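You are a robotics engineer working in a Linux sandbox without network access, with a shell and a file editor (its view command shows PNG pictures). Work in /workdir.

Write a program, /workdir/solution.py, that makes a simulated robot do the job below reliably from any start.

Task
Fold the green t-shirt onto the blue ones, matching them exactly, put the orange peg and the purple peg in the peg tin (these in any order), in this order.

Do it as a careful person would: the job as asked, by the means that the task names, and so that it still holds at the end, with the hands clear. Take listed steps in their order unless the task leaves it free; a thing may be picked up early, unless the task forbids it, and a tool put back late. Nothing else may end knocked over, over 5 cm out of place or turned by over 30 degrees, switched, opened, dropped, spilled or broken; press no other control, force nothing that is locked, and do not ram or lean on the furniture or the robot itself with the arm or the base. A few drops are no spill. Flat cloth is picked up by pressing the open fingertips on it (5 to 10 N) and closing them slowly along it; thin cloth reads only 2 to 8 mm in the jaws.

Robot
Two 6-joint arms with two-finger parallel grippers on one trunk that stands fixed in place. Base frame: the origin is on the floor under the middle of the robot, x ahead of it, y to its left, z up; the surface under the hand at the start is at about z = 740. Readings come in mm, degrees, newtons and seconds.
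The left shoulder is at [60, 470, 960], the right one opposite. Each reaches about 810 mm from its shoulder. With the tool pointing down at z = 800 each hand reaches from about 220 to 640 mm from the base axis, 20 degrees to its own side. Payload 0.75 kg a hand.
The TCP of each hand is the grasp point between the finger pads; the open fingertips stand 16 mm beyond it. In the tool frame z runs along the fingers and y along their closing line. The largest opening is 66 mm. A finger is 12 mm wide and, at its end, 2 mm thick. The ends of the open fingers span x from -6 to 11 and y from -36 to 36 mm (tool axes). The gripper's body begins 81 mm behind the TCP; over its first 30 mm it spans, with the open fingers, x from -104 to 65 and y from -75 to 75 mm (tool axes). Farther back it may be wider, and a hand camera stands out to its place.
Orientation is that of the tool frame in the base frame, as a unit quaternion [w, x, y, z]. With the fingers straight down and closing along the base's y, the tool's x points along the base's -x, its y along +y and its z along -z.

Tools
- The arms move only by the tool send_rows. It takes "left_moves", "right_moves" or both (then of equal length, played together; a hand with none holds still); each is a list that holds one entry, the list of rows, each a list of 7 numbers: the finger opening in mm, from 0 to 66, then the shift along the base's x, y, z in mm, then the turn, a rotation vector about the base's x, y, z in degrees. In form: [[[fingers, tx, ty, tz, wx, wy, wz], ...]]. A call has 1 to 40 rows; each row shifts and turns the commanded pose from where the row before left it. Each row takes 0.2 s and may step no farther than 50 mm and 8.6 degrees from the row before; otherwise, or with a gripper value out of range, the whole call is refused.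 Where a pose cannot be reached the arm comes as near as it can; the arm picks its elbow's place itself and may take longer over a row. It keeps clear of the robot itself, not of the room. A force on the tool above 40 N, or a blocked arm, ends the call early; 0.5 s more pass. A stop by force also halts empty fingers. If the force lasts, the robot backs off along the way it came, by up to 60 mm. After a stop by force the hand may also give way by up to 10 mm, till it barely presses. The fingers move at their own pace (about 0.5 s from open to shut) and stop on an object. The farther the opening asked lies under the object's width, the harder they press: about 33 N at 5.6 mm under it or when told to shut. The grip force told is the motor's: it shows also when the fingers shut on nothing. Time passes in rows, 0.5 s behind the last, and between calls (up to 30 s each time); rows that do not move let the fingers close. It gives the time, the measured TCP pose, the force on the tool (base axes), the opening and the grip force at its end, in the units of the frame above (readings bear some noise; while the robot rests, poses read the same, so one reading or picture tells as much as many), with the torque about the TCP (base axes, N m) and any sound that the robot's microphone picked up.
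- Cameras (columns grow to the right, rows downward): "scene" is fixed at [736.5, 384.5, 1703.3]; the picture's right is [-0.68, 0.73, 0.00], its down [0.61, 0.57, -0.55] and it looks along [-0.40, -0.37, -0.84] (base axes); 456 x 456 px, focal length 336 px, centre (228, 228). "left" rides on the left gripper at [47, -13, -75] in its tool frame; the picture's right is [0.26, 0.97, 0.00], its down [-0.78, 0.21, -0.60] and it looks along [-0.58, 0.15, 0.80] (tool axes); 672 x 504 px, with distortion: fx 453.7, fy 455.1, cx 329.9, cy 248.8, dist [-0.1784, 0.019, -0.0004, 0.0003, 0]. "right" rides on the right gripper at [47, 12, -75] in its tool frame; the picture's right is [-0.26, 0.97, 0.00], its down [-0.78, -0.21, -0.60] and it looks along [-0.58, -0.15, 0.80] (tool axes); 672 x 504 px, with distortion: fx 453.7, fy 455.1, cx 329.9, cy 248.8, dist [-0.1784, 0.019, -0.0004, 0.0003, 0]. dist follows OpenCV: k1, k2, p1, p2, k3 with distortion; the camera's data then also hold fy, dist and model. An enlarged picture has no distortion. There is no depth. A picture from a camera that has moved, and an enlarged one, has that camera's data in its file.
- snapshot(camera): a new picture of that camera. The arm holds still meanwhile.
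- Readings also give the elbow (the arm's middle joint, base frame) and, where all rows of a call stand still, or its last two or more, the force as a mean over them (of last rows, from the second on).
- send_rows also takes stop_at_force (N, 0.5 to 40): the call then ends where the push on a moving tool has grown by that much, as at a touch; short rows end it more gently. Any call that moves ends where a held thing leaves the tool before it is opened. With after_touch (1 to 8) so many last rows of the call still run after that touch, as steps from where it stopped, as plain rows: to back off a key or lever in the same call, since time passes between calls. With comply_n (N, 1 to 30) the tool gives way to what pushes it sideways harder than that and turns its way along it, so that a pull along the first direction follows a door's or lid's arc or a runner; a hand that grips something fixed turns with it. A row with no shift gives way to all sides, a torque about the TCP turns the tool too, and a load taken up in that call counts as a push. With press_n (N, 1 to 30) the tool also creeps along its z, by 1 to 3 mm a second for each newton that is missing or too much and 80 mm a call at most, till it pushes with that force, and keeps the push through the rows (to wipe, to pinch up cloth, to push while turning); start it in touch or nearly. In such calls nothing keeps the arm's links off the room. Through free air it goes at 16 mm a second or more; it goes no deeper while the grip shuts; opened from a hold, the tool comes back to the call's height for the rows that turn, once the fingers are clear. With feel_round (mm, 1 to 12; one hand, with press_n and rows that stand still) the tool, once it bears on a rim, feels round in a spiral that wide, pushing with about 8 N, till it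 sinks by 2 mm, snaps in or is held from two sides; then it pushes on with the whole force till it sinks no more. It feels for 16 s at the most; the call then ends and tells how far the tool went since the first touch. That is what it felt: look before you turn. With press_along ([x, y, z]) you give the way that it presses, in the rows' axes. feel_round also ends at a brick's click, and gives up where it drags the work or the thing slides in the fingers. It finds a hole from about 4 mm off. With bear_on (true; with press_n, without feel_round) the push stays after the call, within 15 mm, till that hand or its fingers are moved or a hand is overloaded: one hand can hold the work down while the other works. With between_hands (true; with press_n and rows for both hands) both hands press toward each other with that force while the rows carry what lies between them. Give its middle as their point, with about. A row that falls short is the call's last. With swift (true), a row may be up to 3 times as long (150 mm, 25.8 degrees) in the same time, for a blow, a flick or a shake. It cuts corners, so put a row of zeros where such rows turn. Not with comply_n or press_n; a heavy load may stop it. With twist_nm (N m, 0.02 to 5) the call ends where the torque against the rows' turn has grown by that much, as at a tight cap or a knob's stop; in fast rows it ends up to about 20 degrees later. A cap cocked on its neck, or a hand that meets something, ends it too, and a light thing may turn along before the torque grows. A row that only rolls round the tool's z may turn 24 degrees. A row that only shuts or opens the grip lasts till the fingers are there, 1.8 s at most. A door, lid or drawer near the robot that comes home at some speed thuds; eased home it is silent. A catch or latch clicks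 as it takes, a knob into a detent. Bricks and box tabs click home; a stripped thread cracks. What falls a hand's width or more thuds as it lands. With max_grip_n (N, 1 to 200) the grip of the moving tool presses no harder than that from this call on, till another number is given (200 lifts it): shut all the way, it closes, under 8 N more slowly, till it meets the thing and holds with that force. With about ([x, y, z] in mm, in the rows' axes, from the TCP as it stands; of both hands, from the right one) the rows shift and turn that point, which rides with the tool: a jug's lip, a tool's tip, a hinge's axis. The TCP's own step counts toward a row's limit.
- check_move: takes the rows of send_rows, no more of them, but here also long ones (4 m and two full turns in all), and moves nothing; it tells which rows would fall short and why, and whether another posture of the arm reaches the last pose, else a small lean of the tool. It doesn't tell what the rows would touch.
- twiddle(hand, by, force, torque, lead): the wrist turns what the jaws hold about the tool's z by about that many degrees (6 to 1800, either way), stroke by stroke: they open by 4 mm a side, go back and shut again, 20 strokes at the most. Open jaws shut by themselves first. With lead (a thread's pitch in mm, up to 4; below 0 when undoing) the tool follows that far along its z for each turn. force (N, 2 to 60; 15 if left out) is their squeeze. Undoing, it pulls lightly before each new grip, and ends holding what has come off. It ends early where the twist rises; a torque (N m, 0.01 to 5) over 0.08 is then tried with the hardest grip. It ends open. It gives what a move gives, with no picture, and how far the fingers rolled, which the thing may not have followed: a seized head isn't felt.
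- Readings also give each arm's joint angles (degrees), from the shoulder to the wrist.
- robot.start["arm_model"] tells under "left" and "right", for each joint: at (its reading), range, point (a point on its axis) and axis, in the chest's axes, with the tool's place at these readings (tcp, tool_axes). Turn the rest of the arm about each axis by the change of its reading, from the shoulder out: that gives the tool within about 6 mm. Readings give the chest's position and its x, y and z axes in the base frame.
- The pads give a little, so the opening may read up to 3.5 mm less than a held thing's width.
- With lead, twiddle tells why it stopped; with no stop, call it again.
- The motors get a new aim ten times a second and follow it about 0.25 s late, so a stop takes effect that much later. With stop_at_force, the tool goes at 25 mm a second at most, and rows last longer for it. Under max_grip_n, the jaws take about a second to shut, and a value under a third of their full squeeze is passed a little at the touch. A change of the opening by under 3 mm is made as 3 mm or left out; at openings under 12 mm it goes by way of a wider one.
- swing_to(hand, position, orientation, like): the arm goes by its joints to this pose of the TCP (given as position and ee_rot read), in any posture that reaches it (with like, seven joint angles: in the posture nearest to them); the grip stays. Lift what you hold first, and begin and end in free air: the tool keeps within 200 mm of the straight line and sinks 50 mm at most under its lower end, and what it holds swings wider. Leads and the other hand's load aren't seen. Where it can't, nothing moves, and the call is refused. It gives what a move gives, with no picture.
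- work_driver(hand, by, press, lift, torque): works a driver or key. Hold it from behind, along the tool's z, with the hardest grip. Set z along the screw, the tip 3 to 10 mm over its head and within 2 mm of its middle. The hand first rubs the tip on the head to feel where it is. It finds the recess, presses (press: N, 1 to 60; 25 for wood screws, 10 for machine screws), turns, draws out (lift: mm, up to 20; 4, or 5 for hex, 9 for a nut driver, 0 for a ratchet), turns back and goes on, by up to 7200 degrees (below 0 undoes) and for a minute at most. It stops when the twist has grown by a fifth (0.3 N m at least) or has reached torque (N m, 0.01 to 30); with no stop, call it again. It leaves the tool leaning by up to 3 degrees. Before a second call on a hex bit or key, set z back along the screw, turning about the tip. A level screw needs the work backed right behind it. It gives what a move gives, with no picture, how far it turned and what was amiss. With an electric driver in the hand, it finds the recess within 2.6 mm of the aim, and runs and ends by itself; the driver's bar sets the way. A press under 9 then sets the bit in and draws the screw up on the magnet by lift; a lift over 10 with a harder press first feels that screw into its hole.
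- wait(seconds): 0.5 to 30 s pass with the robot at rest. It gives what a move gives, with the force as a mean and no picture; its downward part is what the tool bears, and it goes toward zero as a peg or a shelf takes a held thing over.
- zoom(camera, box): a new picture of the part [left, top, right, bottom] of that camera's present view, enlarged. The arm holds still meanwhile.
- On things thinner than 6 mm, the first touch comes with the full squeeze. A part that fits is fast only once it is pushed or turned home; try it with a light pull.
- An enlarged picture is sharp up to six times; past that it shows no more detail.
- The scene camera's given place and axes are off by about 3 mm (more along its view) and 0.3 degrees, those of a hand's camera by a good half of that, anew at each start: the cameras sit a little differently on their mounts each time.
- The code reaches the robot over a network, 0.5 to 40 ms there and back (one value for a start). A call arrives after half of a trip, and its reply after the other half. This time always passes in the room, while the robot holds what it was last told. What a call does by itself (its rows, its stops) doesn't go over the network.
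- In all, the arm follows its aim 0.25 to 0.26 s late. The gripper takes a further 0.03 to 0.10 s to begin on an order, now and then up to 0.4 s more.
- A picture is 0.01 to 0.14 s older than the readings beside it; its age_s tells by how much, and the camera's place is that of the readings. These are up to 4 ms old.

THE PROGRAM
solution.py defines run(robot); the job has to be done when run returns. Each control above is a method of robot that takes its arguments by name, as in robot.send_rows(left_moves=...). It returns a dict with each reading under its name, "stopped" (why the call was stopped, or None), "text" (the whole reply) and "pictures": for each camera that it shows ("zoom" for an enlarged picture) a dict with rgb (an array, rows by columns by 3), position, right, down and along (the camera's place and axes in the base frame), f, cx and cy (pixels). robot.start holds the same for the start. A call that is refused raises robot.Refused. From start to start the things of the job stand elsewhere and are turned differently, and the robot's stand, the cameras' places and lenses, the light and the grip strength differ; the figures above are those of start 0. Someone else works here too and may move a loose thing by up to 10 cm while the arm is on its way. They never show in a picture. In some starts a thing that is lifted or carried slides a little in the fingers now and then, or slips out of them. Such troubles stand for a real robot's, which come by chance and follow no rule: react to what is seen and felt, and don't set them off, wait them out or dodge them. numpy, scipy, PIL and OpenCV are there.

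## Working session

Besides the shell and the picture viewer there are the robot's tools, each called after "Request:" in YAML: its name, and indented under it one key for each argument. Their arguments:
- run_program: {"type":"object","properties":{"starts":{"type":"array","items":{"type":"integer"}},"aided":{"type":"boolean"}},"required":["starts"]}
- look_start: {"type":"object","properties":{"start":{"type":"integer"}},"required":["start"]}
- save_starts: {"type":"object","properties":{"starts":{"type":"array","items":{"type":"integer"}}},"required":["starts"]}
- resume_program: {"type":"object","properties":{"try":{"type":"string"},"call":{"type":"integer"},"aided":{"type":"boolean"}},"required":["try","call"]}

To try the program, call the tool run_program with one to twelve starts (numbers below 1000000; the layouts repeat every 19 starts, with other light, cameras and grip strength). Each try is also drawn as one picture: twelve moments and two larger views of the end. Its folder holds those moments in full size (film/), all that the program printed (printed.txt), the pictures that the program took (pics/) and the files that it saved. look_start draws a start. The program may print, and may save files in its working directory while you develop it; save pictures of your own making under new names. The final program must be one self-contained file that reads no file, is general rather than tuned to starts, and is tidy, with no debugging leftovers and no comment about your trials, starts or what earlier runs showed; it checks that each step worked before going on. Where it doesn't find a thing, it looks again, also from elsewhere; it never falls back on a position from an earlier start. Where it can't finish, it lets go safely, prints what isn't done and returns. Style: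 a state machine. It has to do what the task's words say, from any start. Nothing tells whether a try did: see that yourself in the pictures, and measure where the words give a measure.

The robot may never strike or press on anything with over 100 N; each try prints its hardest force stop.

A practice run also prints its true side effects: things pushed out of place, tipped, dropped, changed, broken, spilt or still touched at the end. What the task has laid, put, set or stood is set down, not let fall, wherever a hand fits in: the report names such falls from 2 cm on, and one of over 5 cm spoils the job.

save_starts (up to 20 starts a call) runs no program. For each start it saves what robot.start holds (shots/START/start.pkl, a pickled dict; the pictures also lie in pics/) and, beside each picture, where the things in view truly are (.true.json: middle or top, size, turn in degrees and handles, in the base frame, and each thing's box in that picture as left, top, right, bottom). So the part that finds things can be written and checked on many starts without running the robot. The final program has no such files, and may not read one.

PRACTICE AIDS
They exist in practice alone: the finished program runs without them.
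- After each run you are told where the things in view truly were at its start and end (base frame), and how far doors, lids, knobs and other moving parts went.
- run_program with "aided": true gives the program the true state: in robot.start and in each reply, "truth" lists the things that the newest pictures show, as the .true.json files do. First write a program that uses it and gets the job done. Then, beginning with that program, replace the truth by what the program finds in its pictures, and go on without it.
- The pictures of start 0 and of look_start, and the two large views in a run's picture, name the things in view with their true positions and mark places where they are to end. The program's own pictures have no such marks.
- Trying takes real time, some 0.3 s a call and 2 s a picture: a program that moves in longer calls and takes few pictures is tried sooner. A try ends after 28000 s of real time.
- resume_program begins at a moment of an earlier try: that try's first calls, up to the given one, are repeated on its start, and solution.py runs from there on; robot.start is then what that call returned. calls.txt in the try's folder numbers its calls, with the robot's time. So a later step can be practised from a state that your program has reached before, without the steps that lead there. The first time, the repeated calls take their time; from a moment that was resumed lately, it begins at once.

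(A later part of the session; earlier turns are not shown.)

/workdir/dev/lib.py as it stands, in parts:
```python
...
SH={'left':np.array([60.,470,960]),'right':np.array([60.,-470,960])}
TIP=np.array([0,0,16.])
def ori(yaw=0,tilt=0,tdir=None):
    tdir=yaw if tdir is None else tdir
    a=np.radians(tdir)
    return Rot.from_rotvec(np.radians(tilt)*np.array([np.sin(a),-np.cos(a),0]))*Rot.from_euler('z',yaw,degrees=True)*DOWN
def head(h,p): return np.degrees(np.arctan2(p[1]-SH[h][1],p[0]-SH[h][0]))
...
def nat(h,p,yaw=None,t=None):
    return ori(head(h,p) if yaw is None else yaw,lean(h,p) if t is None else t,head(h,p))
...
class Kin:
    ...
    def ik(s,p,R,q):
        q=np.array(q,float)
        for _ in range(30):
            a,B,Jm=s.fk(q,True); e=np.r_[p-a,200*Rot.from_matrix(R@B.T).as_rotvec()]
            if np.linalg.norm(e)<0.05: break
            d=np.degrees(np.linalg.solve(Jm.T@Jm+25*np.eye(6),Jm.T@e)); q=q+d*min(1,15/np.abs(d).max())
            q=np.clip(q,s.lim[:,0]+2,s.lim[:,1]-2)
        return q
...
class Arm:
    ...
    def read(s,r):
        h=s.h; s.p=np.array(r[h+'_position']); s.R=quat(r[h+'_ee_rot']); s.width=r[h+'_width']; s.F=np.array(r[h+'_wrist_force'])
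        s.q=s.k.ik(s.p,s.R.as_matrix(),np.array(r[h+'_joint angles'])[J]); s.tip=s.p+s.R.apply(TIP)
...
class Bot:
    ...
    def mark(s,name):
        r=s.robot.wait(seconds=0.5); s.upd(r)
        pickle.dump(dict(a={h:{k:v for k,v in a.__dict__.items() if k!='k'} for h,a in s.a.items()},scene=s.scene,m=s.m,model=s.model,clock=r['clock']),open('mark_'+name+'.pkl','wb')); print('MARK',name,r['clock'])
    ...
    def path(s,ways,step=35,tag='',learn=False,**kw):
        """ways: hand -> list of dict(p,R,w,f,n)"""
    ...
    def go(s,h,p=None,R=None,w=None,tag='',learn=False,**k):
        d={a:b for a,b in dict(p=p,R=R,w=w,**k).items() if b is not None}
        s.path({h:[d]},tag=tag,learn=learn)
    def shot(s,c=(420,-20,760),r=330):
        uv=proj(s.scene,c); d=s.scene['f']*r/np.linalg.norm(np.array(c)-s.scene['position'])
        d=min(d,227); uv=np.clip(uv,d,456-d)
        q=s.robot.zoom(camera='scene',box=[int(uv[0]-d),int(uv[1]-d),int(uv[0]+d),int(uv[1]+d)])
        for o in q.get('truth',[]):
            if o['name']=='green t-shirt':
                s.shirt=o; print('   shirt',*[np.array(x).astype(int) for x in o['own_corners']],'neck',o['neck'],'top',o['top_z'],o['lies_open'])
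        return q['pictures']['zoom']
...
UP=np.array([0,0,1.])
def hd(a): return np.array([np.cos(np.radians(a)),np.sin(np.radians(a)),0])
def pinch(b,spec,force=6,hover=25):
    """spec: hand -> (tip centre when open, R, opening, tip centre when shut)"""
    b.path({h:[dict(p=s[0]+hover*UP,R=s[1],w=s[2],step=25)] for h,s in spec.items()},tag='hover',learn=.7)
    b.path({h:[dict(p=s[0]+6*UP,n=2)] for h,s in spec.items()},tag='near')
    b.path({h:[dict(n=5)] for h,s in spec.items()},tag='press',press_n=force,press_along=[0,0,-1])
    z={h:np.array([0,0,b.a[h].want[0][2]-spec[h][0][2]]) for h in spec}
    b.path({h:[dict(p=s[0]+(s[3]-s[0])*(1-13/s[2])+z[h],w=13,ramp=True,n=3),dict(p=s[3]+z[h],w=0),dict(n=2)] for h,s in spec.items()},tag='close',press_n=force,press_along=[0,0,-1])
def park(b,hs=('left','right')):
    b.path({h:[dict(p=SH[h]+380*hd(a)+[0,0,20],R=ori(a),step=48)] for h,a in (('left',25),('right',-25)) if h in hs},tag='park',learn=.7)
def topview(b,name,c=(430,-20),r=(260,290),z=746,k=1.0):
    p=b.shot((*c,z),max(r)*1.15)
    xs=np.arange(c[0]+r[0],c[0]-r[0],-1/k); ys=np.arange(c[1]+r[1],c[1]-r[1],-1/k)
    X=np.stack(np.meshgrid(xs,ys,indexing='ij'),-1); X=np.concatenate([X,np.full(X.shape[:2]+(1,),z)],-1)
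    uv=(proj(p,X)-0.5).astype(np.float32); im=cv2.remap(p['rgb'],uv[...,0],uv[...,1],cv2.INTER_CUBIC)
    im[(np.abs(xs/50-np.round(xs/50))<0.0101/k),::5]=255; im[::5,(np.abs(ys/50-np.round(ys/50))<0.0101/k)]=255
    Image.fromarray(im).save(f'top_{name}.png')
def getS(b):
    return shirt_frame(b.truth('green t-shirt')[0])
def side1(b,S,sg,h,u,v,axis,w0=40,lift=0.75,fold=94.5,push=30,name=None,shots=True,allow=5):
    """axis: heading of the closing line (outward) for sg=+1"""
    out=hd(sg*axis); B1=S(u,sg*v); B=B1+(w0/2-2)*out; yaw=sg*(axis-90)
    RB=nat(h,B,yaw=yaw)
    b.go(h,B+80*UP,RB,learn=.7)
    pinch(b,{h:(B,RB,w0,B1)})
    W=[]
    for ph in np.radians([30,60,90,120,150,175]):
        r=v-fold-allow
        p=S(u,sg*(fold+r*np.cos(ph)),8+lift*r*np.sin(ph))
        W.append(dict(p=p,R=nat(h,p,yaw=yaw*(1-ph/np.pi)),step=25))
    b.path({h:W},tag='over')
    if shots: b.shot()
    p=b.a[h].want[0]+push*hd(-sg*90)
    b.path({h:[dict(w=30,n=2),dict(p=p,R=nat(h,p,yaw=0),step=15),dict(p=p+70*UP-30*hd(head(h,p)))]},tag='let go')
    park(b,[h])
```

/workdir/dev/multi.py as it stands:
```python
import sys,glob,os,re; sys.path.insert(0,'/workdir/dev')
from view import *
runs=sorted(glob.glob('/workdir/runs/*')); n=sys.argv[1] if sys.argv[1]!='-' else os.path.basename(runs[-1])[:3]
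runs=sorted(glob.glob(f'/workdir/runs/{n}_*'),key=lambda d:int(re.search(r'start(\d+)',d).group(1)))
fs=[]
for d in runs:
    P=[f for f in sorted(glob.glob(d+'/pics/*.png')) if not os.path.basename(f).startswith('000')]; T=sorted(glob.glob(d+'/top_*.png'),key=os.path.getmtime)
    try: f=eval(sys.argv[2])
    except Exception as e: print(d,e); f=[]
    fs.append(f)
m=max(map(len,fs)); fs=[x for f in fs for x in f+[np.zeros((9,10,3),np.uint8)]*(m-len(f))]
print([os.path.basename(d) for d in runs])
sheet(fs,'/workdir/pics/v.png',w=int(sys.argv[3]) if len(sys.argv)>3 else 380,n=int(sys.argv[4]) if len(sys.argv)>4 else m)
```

```bash
cd /workdir; ls runs | tail -1; python3 dev/multi.py - 'P[-5:]+T' 500 3; cat $(ls -d runs/* | tail -1)/log.txt
```

```text
012_start83
['012_start83']
resumed 0.49999999999994316 /workdir/runs/011_start83/mark_sides.pkl
   shirt [222 -95 747] [225  79 746] [559 -21 756] [543  49 764] neck [644.0, 6.0, 742.0] top 767.0 0.55
46.3 [3s] l tip=[342.7 125.7 888.3] e=[ 3.6 -0.2 -1.7] er=0.8 F=[-4.   4.6 -0.8] w=30.3 
46.3 [3s] r tip=[ 347.1 -134.5  888.3] e=[-0.7 -0.6 -1.7] er=1.1 F=[-3.  -3.9  0.2] w=29.6 
47.6 [1s] l tip=[236.7  82.3 804.8] e=[ 0.1  1.8 -5.2] er=0.5 F=[ 0.9 -1.2  1.4] w=30.3 
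47.6 [1s] r tip=[241.1 -98.8 804.6] e=[-1.3 -3.4 -5.4] er=0.8 F=[0.2 1.  2.1] w=29.6 
48.6 hover[1s] l tip=[235.   81.  774.1] e=[-1.6  0.5 -0.9] er=0.4 F=[ 0.6 -0.9  2.5] w=50.0 
48.6 hover[1s] r tip=[239.4 -95.6 773.7] e=[-3.  -0.2 -1.3] er=0.4 F=[1.2 1.5 0.9] w=49.6 
49.5 near[3s] l tip=[235.3  81.  745.1] e=[-1.3  0.5 -0.9] er=0.4 F=[ 0.4 -1.5  1.3] w=50.0 
49.5 near[3s] r tip=[239.1 -96.8 745.5] e=[-3.3 -1.4 -0.5] er=0.5 F=[-1.3 -2.9  4.9] w=49.6 
51.1 press[8s] l tip=[235.5  79.3 740.5] e=[-1.1 -1.2 -5.5] er=0.5 F=[-0.2  3.2 11.2] w=49.6 
51.1 press[8s] r tip=[239.2 -96.2 745.1] e=[-3.2 -0.8 -0.9] er=0.3 F=[-3.1 -4.1  8.4] w=49.3 
54.5 close[21s] l tip=[234.7  76.5 741.3] e=[-1.8 -3.9  0.7] er=0.9 F=[-1.  -1.   8.8] w=5.1 
54.5 close[21s] r tip=[239.8 -92.3 744.8] e=[-2.6  3.1 -0.3] er=0.8 F=[-0.9  2.3  7.7] w=4.4 
   shirt [221 -94 746] [225  76 751] [556 -21 756] [542  50 763] neck [643.0, 4.0, 742.0] top 779.0 0.53
57.5 up[25s] l tip=[456.6  86.3 904.3] e=[-3.3 -1.6 -0.1] er=1.1 F=[-5.6  3.1 -1.3] w=4.8 
57.5 up[25s] r tip=[461.7 -85.8 905.1] e=[-4.   2.2  0.7] er=0.8 F=[-6.9 -2.2 -2.2] w=4.1 
   shirt [445 -88 902] [446  89 910] [555 -21 756] [542  51 763] neck [643.0, 3.0, 742.0] top 940.0 0.26
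60.1 over[20s] l tip=[643.4  91.4 764.2] e=[ 1.8 -2.6 -3.9] er=0.9 F=[-7.2  2.9  1.7] w=4.8 
60.1 over[20s] r tip=[648.1 -79.9 764.9] e=[ 0.6  2.  -3.1] er=1.1 F=[-7.5 -2.5  2.5] w=4.1 
   shirt [631 -81 753] [632  98 763] [560 -24 755] [557  53 755] neck [643.0, 3.0, 742.0] top 802.0 0.22
62.8 let go[18s] l tip=[625.2 109.7 814.5] e=[  0.4   4.8 -13.6] er=1.5 F=[ 6.6 -4.7 -2.9] w=24.8 
62.8 let go[18s] r tip=[631.8 -96.8 815.9] e=[  1.   -3.8 -12.2] er=1.3 F=[ 7.2  4.7 -1.5] w=25.2 
65.9 park[10s] l tip=[407.  633.3 984.7] e=[2.6 2.7 4.7] er=0.5 F=[-3.8 -1.9 -1.5] w=24.8 
65.9 park[10s] r tip=[ 407.6 -635.6  985.9] e=[ 3.2 -5.   5.9] er=0.7 F=[-3.7  1.7 -1.6] w=25.2 
   shirt [641 -53 775] [751  65 753] [559 -24 755] [556  53 755] neck [642.0, 3.0, 742.0] top 786.0 0.26
MARK half 67.2
```

View /workdir/pics/v.png

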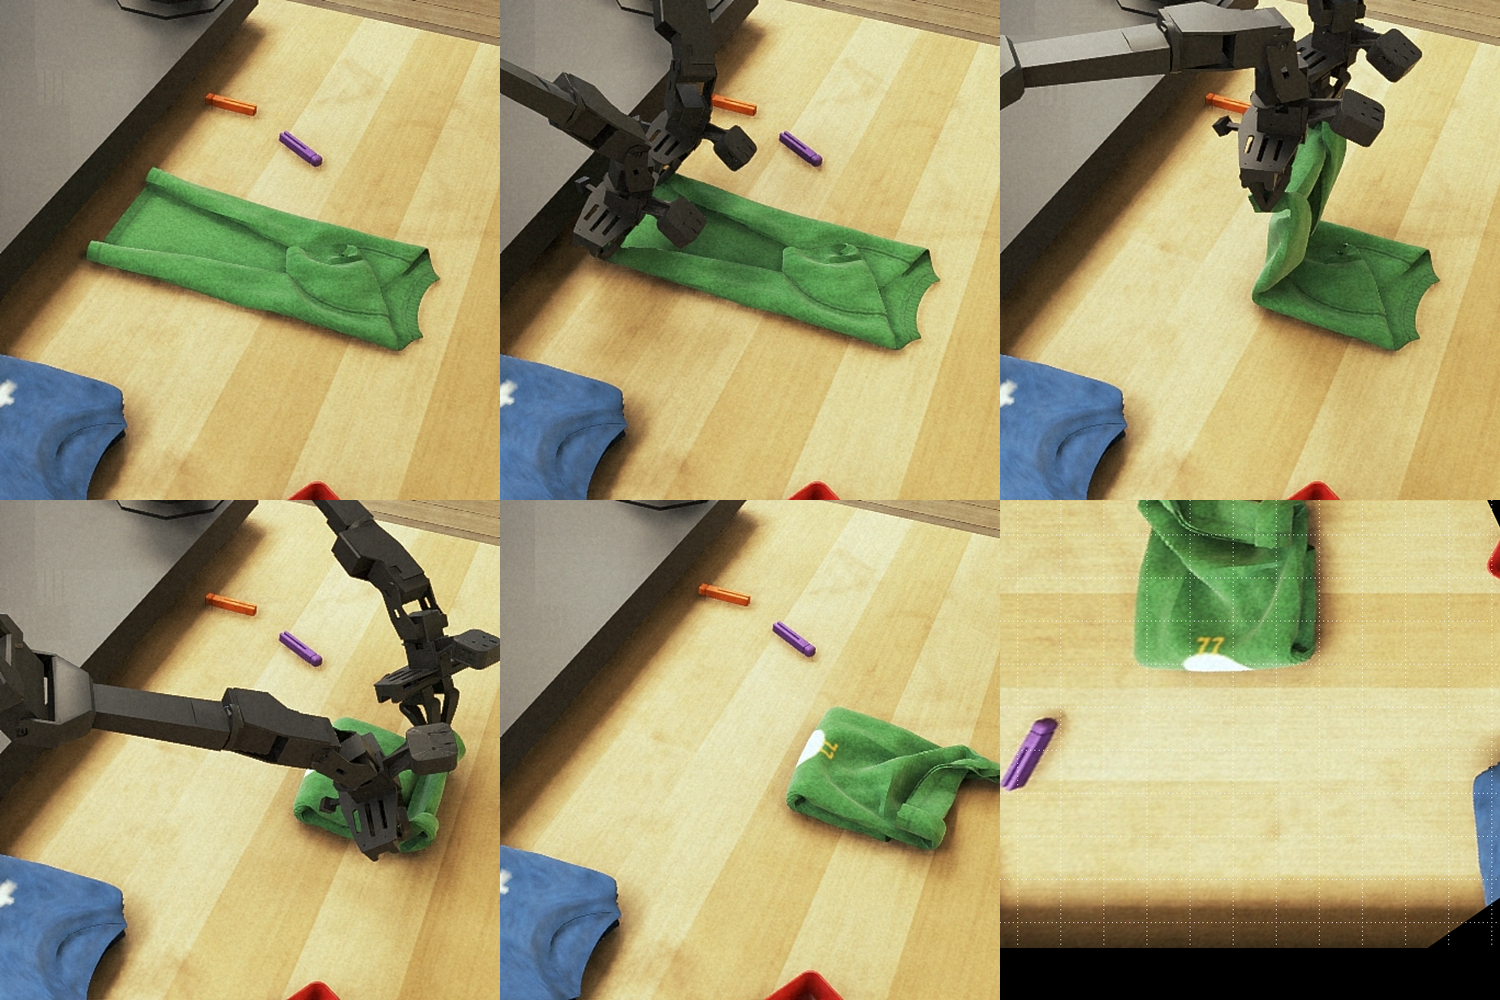

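```bash
cd /workdir
python3 - <<'EOF'
s=open('dev/lib.py').read()
a=s.index('def park('); e=s.index('def topview')
s=s[:a]+'''def hidden(b,h,tip,pts):
    k=b.a[h].k; R=ori(head(h,tip)); q=k.ik(tip-R.apply(TIP),R.as_matrix(),k.at)
    d=hd(head(h,tip)); a=np.radians(q[1]+11.2); el=SH[h]+306*(d*np.sin(a)+UP*np.cos(a)); wr=tip+216*UP
    C=[(SH[h]+t*(el-SH[h]),55) for t in np.linspace(0,1,7)]+[(el+t*(wr-el),55) for t in np.linspace(0,1,7)]+[(tip+40*UP,45),(tip+120*UP,90),(tip+130*UP+80*d,50)]
    c=b.scene['position']; L=pts-c; L/=np.linalg.norm(L,axis=1)[:,None]; hid=np.zeros(len(pts),bool)
    for p,r in C: hid|=np.linalg.norm(np.cross(L,p-c),axis=1)<r
    return hid.mean()
def park(b,hs=('left','right'),box=(190,690,-290,290)):
    pts=np.array([(x,y,745.) for x in np.linspace(box[0],box[1],9) for y in np.linspace(box[2],box[3],9)]); W={}
    for h in hs:
        sg=1 if h=='left' else -1
        c=[SH[h]+r*hd(sg*a)+[0,0,z] for a in (-20,0,20,45,70) for r in (300,420) for z in (-20,)]
        p=min(c,key=lambda p:hidden(b,h,p,pts)+np.linalg.norm(p-b.a[h].tip)/20000)
        W[h]=[dict(p=p,R=ori(head(h,p)),step=48)]
    b.path(W,tag='park',learn=.7)
'''+s[e:]
s=s[:s.index('def side1')]+'''def side1(b,S,sg,h,u=336,v=228,w0=46,lift=0.7,fold=94.5,push=25,du=0,allow=5,zr=22,over=0):
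    out=hd(sg*90); B1=S(u,sg*v); B=B1+(w0/2-2)*out
    RB=nat(h,B,yaw=0)
    b.go(h,B+80*UP,RB,learn=.7)
    pinch(b,{h:(B,RB,w0,B1)})
    W=[]; r=v-fold-allow
    for ph in np.radians([30,60,90,120,150,180]):
        t=(1-np.cos(ph))/2
        p=S(u+du*t,sg*(fold+r*np.cos(ph)-over*t),4+(zr-4)*t+lift*r*np.sin(ph))
        W.append(dict(p=p,R=nat(h,p,yaw=0),step=25))
    b.path({h:W},tag='over')
    p=b.a[h].want[0]+push*hd(-sg*90)
    b.path({h:[dict(w=35,n=2),dict(p=p,R=nat(h,p,yaw=0),step=15),dict(p=p+70*UP-30*hd(head(h,p)))]},tag='let go')
def half(b,S,ug=22,vg=80,w0=50,H0=90,uend=400,zend=55,ax=135):
    H={'left':1,'right':-1}
    R0={h:ori(s*(ax-90),25,s*(ax+90)) for h,s in H.items()}
    A1={h:S(ug,s*vg) for h,s in H.items()}; A={h:A1[h]+(w0/2-12)*hd(s*ax) for h,s in H.items()}
    b.path({h:[dict(p=S(120,s*150,150),R=ori(0))] for h,s in H.items()},learn=.7)
    b.path({h:[dict(p=A[h]+70*UP,R=R0[h])] for h,s in H.items()},learn=.7)
    pinch(b,{h:(A[h],R0[h],w0,A1[h]) for h in H},hover=35)
    b.shot()
    W={h:[] for h in H}
    for u,z,t in ((ug+15,45,0),(ug+70,H0*.8,.3),(ug+160,H0,.6),(ug+260,H0,.9),(uend-40,(H0+zend)/2,1),(uend,zend,1)):
        for h,s in H.items():
            p=S(u,s*(vg+5),z)
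            W[h].append(dict(p=p,R=nat(h,p,yaw=s*(ax-90)) if t>0 else R0[h],step=30))
    b.path({h:W[h][:3] for h in W},tag='up',learn=.7); b.shot()
    b.path({h:W[h][3:] for h in W},tag='over'); b.shot()
    b.path({h:[dict(w=50,n=2),dict(p=b.a[h].want[0]+[15,H[h]*25,45])] for h in W},tag='let go')
'''
open('dev/lib.py','w').write(s)
EOF
cat > dev/e.py <<'EOF'
def run(robot):
    b=Bot(robot)
    S=getS(b); park(b)
    du,over,H0,ax=[(15,0,90,135),(30,0,130,135),(45,0,60,135),(15,0,130,160),(30,0,90,160),(0,15,90,115)][VAR]
    for sg,h in ((-1,'right'),(1,'left')):
        side1(b,S,sg,h,du=du,over=over); park(b,[h])
        b.shot(); c=np.array(b.shirt['own_corners']); n=np.array(b.shirt['neck'])
        if sg<0:
            # frame from the unfolded side
            u=(n-c[1])[:2]; a=np.degrees(np.arctan2(u[1],u[0])-np.arctan2(-166.5,434))
        O=n-434*hd(a); O[2]=740
        S=lambda u,v,z=0,O=O,a=a: O+u*hd(a)+v*hd(a+90)+z*UP
    topview(b,'sides',c=(470,0))
    b.mark('sides')
    half(b,S,H0=H0,ax=ax); park(b); topview(b,'half',c=(470,0)); b.mark('half')
EOF
cat dev/lib.py dev/e.py > solution.py
```

```text
(no output)
```

Request:
run_program:
  starts: [7,26,45,64,83,102]
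  aided: true

```text
start 7: the program ran to its end; ended at 58 s after 36 calls; force stops 0; side effects: none; picture: runs/013_start7/film.png
truly, at the start (base frame, mm): green t-shirt middle [435.0, -7.0, 742.0], its own corners (two of the hem, then the upper outer ends) [[203.0, -172.0, 742.0], [205.0, 161.0, 742.0], [551.0, 244.0, 743.0], [549.0, -260.0, 743.0]], the middle of its top edge [638.0, -8.0, 742.0], 100% lying open; orange peg middle [250.0, 306.0, 748.0], turned -179.0 degrees; wash tin top [619.0, -385.0, 744.0], turned -119.0 degrees; purple peg middle [396.0, 241.0, 748.0], turned -29.0 degrees; folded blue t-shirt middle [299.0, -388.0, 771.0], turned -86.0 degrees; folded blue t-shirt middle [300.0, -382.0, 750.0], turned -89.0 degrees
truly, at the end (base frame, mm): green t-shirt middle [537.0, 13.0, 756.0], its own corners (two of the hem, then the upper outer ends) [[482.0, 88.0, 777.0], [615.0, 72.0, 778.0], [572.0, -53.0, 763.0], [587.0, 11.0, 759.0]], the middle of its top edge [654.0, -45.0, 742.0], 28% lying open; orange peg middle [250.0, 306.0, 748.0], turned -179.0 degrees; wash tin top [619.0, -385.0, 744.0], turned -119.0 degrees; purple peg middle [396.0, 241.0, 748.0], turned -29.0 degrees; folded blue t-shirt middle [299.0, -388.0, 771.0], turned -86.0 degrees; folded blue t-shirt middle [300.0, -382.0, 750.0], turned -89.0 degrees; peg tin middle [619.0, -385.0, 762.0], turned -119.0 degrees

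start 26: the program ran to its end; ended at 66 s after 36 calls; force stops 0; side effects: none; picture: runs/013_start26/film.png
truly, at the start (base frame, mm): green t-shirt middle [435.0, -7.0, 742.0], its own corners (two of the hem, then the upper outer ends) [[203.0, -172.0, 742.0], [205.0, 161.0, 742.0], [551.0, 244.0, 743.0], [549.0, -260.0, 743.0]], the middle of its top edge [638.0, -8.0, 742.0], 100% lying open; orange peg middle [250.0, 306.0, 748.0], turned -179.0 degrees; wash tin top [619.0, -385.0, 744.0], turned -119.0 degrees; purple peg middle [396.0, 241.0, 748.0], turned -29.0 degrees; folded blue t-shirt middle [299.0, -388.0, 771.0], turned -86.0 degrees; folded blue t-shirt middle [300.0, -382.0, 750.0], turned -89.0 degrees
truly, at the end (base frame, mm): green t-shirt middle [532.0, 16.0, 756.0], its own corners (two of the hem, then the upper outer ends) [[524.0, 84.0, 778.0], [606.0, 60.0, 771.0], [583.0, -47.0, 763.0], [581.0, 31.0, 756.0]], the middle of its top edge [648.0, -18.0, 742.0], 27% lying open; orange peg middle [250.0, 306.0, 748.0], turned -179.0 degrees; wash tin top [619.0, -385.0, 744.0], turned -119.0 degrees; purple peg middle [396.0, 241.0, 748.0], turned -29.0 degrees; folded blue t-shirt middle [299.0, -388.0, 771.0], turned -86.0 degrees; folded blue t-shirt middle [300.0, -382.0, 750.0], turned -89.0 degrees

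start 45: the program ran to its end; ended at 59 s after 36 calls; force stops 0; side effects: none; picture: runs/013_start45/film.png
truly, at the start (base frame, mm): green t-shirt middle [435.0, -7.0, 742.0], its own corners (two of the hem, then the upper outer ends) [[203.0, -172.0, 742.0], [205.0, 161.0, 742.0], [551.0, 244.0, 743.0], [549.0, -260.0, 743.0]], the middle of its top edge [638.0, -8.0, 742.0], 100% lying open; orange peg middle [250.0, 306.0, 748.0], turned -179.0 degrees; wash tin top [619.0, -385.0, 744.0], turned -119.0 degrees; purple peg middle [396.0, 241.0, 748.0], turned -29.0 degrees; folded blue t-shirt middle [299.0, -388.0, 771.0], turned -86.0 degrees; folded blue t-shirt middle [300.0, -382.0, 750.0], turned -89.0 degrees
truly, at the end (base frame, mm): green t-shirt middle [464.0, 9.0, 749.0], its own corners (two of the hem, then the upper outer ends) [[299.0, -127.0, 742.0], [253.0, 65.0, 756.0], [607.0, -31.0, 760.0], [586.0, 68.0, 758.0]], the middle of its top edge [645.0, 6.0, 742.0], 48% lying open; orange peg middle [250.0, 306.0, 748.0], turned -179.0 degrees; wash tin top [619.0, -385.0, 744.0], turned -119.0 degrees; purple peg middle [396.0, 241.0, 748.0], turned -29.0 degrees; folded blue t-shirt middle [299.0, -388.0, 771.0], turned -86.0 degrees; peg tin middle [619.0, -385.0, 762.0], turned -119.0 degrees; folded blue t-shirt middle [300.0, -382.0, 750.0], turned -89.0 degrees; potted basil middle [797.0, -710.0, 822.0], turned -90.0 degrees

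start 64: the program ran to its end; ended at 60 s after 36 calls; force stops 0; side effects: none; picture: runs/013_start64/film.png
truly, at the start (base frame, mm): green t-shirt middle [435.0, -7.0, 742.0], its own corners (two of the hem, then the upper outer ends) [[203.0, -172.0, 742.0], [204.0, 161.0, 742.0], [551.0, 245.0, 743.0], [549.0, -260.0, 743.0]], the middle of its top edge [638.0, -8.0, 742.0], 100% lying open; orange peg middle [250.0, 306.0, 748.0], turned -179.0 degrees; wash tin top [619.0, -385.0, 744.0], turned -119.0 degrees; purple peg middle [396.0, 241.0, 748.0], turned -29.0 degrees; folded blue t-shirt middle [300.0, -388.0, 771.0], turned -86.0 degrees; folded blue t-shirt middle [300.0, -382.0, 750.0], turned -89.0 degrees; peg tin middle [619.0, -385.0, 762.0], turned -119.0 degrees
truly, at the end (base frame, mm): green t-shirt middle [452.0, -2.0, 748.0], its own corners (two of the hem, then the upper outer ends) [[233.0, -62.0, 748.0], [233.0, 59.0, 747.0], [573.0, -44.0, 764.0], [564.0, 20.0, 759.0]], the middle of its top edge [643.0, -19.0, 742.0], 48% lying open; orange peg middle [250.0, 306.0, 748.0], turned -179.0 degrees; wash tin top [619.0, -385.0, 744.0], turned -119.0 degrees; purple peg middle [396.0, 241.0, 748.0], turned -29.0 degrees; folded blue t-shirt middle [300.0, -388.0, 771.0], turned -86.0 degrees; peg tin middle [619.0, -385.0, 762.0], turned -119.0 degrees; folded blue t-shirt middle [300.0, -382.0, 750.0], turned -89.0 degrees; potted basil middle [797.0, -710.0, 822.0], turned -90.0 degrees

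start 83: the program ran to its end; ended at 63 s after 36 calls; force stops 0; side effects: none; picture: runs/013_start83/film.png
truly, at the start (base frame, mm): green t-shirt middle [435.0, -7.0, 742.0], its own corners (two of the hem, then the upper outer ends) [[203.0, -172.0, 742.0], [205.0, 161.0, 742.0], [551.0, 244.0, 743.0], [549.0, -260.0, 743.0]], the middle of its top edge [638.0, -8.0, 742.0], 100% lying open; orange peg middle [250.0, 306.0, 748.0], turned -179.0 degrees; wash tin top [619.0, -385.0, 744.0], turned -119.0 degrees; purple peg middle [396.0, 241.0, 748.0], turned -29.0 degrees; folded blue t-shirt middle [299.0, -388.0, 771.0], turned -86.0 degrees; folded blue t-shirt middle [300.0, -382.0, 750.0], turned -89.0 degrees
truly, at the end (base frame, mm): green t-shirt middle [457.0, -6.0, 748.0], its own corners (two of the hem, then the upper outer ends) [[266.0, -96.0, 748.0], [239.0, 36.0, 746.0], [592.0, -52.0, 761.0], [583.0, 35.0, 759.0]], the middle of its top edge [647.0, -16.0, 742.0], 46% lying open; orange peg middle [250.0, 306.0, 748.0], turned -179.0 degrees; wash tin top [619.0, -385.0, 744.0], turned -119.0 degrees; purple peg middle [396.0, 241.0, 748.0], turned -29.0 degrees; folded blue t-shirt middle [299.0, -388.0, 771.0], turned -86.0 degrees; folded blue t-shirt middle [300.0, -382.0, 750.0], turned -89.0 degrees; peg tin middle [619.0, -385.0, 762.0], turned -119.0 degrees; potted basil middle [797.0, -710.0, 822.0], turned -90.0 degrees

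start 102: the program ran to its end; ended at 52 s after 36 calls; force stops 0; side effects: none; picture: runs/013_start102/film.png
truly, at the start (base frame, mm): green t-shirt middle [435.0, -7.0, 742.0], its own corners (two of the hem, then the upper outer ends) [[203.0, -172.0, 742.0], [205.0, 161.0, 742.0], [551.0, 244.0, 743.0], [549.0, -260.0, 743.0]], the middle of its top edge [638.0, -8.0, 742.0], 100% lying open; orange peg middle [250.0, 306.0, 748.0], turned -179.0 degrees; purple peg middle [396.0, 241.0, 748.0], turned -29.0 degrees; folded blue t-shirt middle [299.0, -388.0, 771.0], turned -86.0 degrees; folded blue t-shirt middle [300.0, -382.0, 750.0], turned -89.0 degrees; peg tin middle [619.0, -385.0, 762.0], turned -119.0 degrees
truly, at the end (base frame, mm): green t-shirt middle [541.0, 29.0, 756.0], its own corners (two of the hem, then the upper outer ends) [[465.0, 105.0, 757.0], [608.0, 66.0, 784.0], [567.0, -57.0, 767.0], [573.0, 35.0, 748.0]], the middle of its top edge [664.0, -27.0, 742.0], 27% lying open; orange peg middle [250.0, 306.0, 748.0], turned -179.0 degrees; wash tin top [619.0, -385.0, 744.0], turned -119.0 degrees; purple peg middle [396.0, 241.0, 748.0], turned -29.0 degrees; folded blue t-shirt middle [299.0, -388.0, 771.0], turned -86.0 degrees; folded blue t-shirt middle [300.0, -382.0, 750.0], turned -89.0 degrees; peg tin middle [619.0, -385.0, 762.0], turned -119.0 degrees
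```

```bash
cd /workdir; python3 dev/multi.py - '[T[0],P[-4],P[-3],P[-2],P[-1],T[1]]' 290 6; grep -h 'close' runs/013_start{7,26,45,64,83,102}/log.txt | awk '{printf "%s %s | ", $3, $NF} NR%4==0{print ""}'
```

```text
['013_start7', '013_start26', '013_start45', '013_start64', '013_start83', '013_start102']
r w=2.4 | l w=1.7 | l w=2.7 | r w=0.0 | 
r w=2.5 | l w=2.1 | l w=1.6 | r w=0.0 | 
r w=2.6 | l w=2.0 | l w=0.0 | r w=0.0 | 
r w=2.7 | l w=1.7 | l w=0.0 | r w=0.0 | 
r w=2.7 | l w=1.7 | l w=0.0 | r w=0.0 | 
r w=3.3 | l w=2.1 | l w=5.7 | r w=0.0 | 
```

View /workdir/pics/v.png

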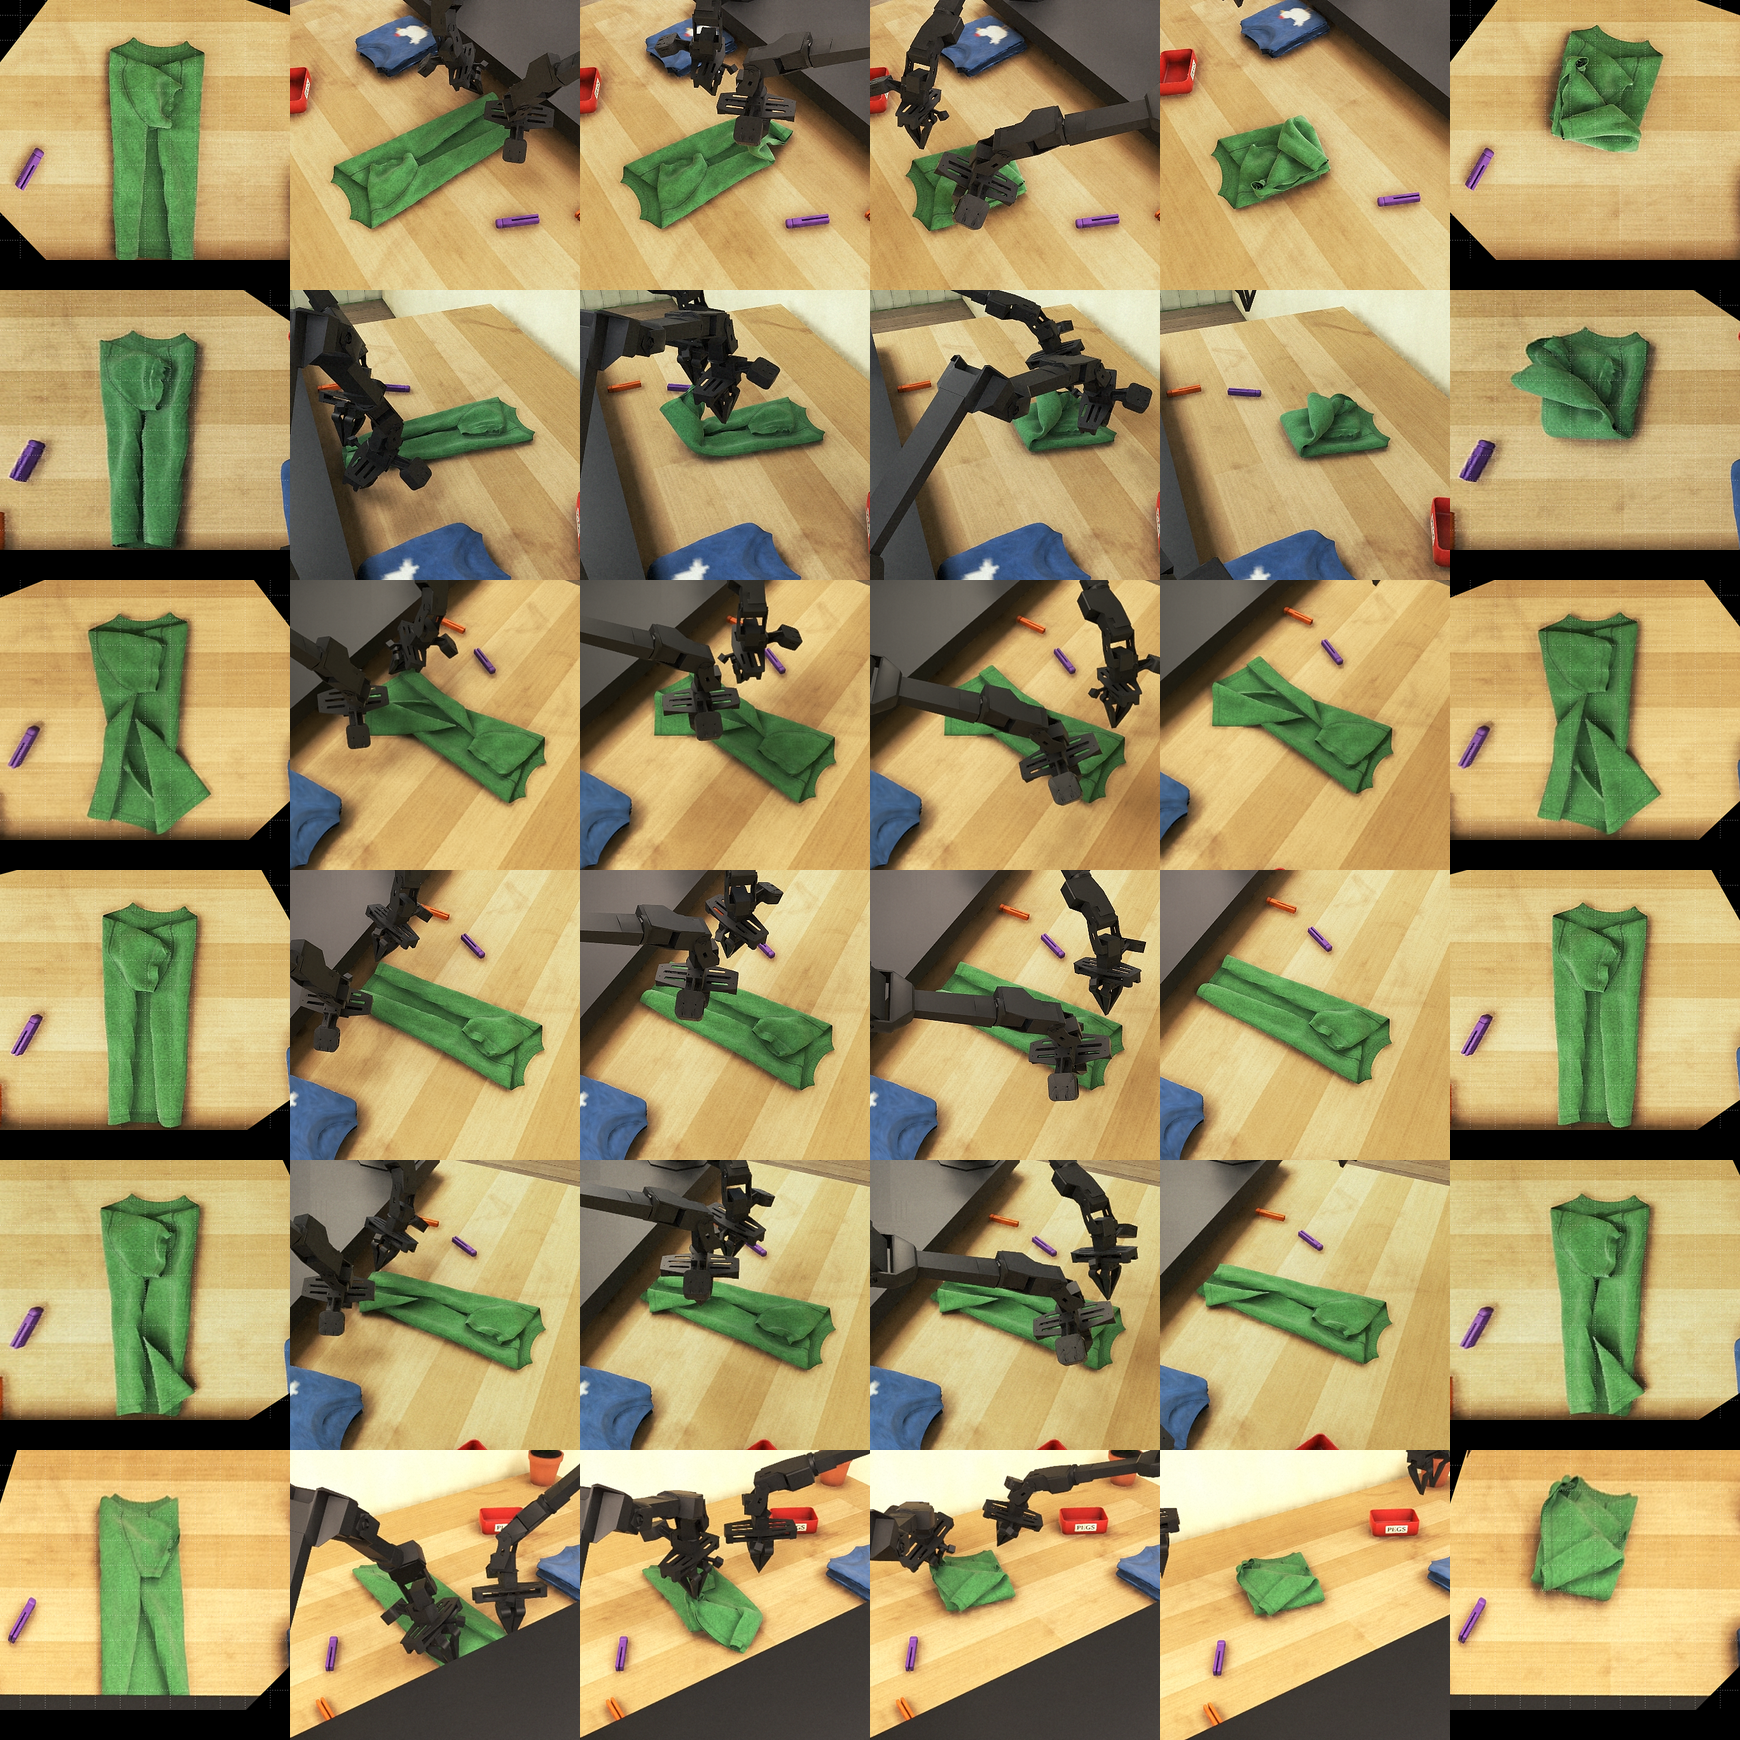

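```bash
cd /workdir; ls; ls dev runs | head -100
```

```text
dev
pics
runs
shots
solution.py
start0
dev:
e.py
kin.py
lib.py
lib0.py
multi.py
show.py
view.py

runs:
002_start0
003_start12
004_start9
005_start12
005_start9
006_start17
006_start8
006_start9
007_start7
008_start7
009_start7
010_start26
010_start45
010_start64
010_start7
011_start102
011_start26
011_start45
011_start64
011_start7
011_start83
012_start83
013_start102
013_start26
013_start45
013_start64
013_start7
013_start83
```

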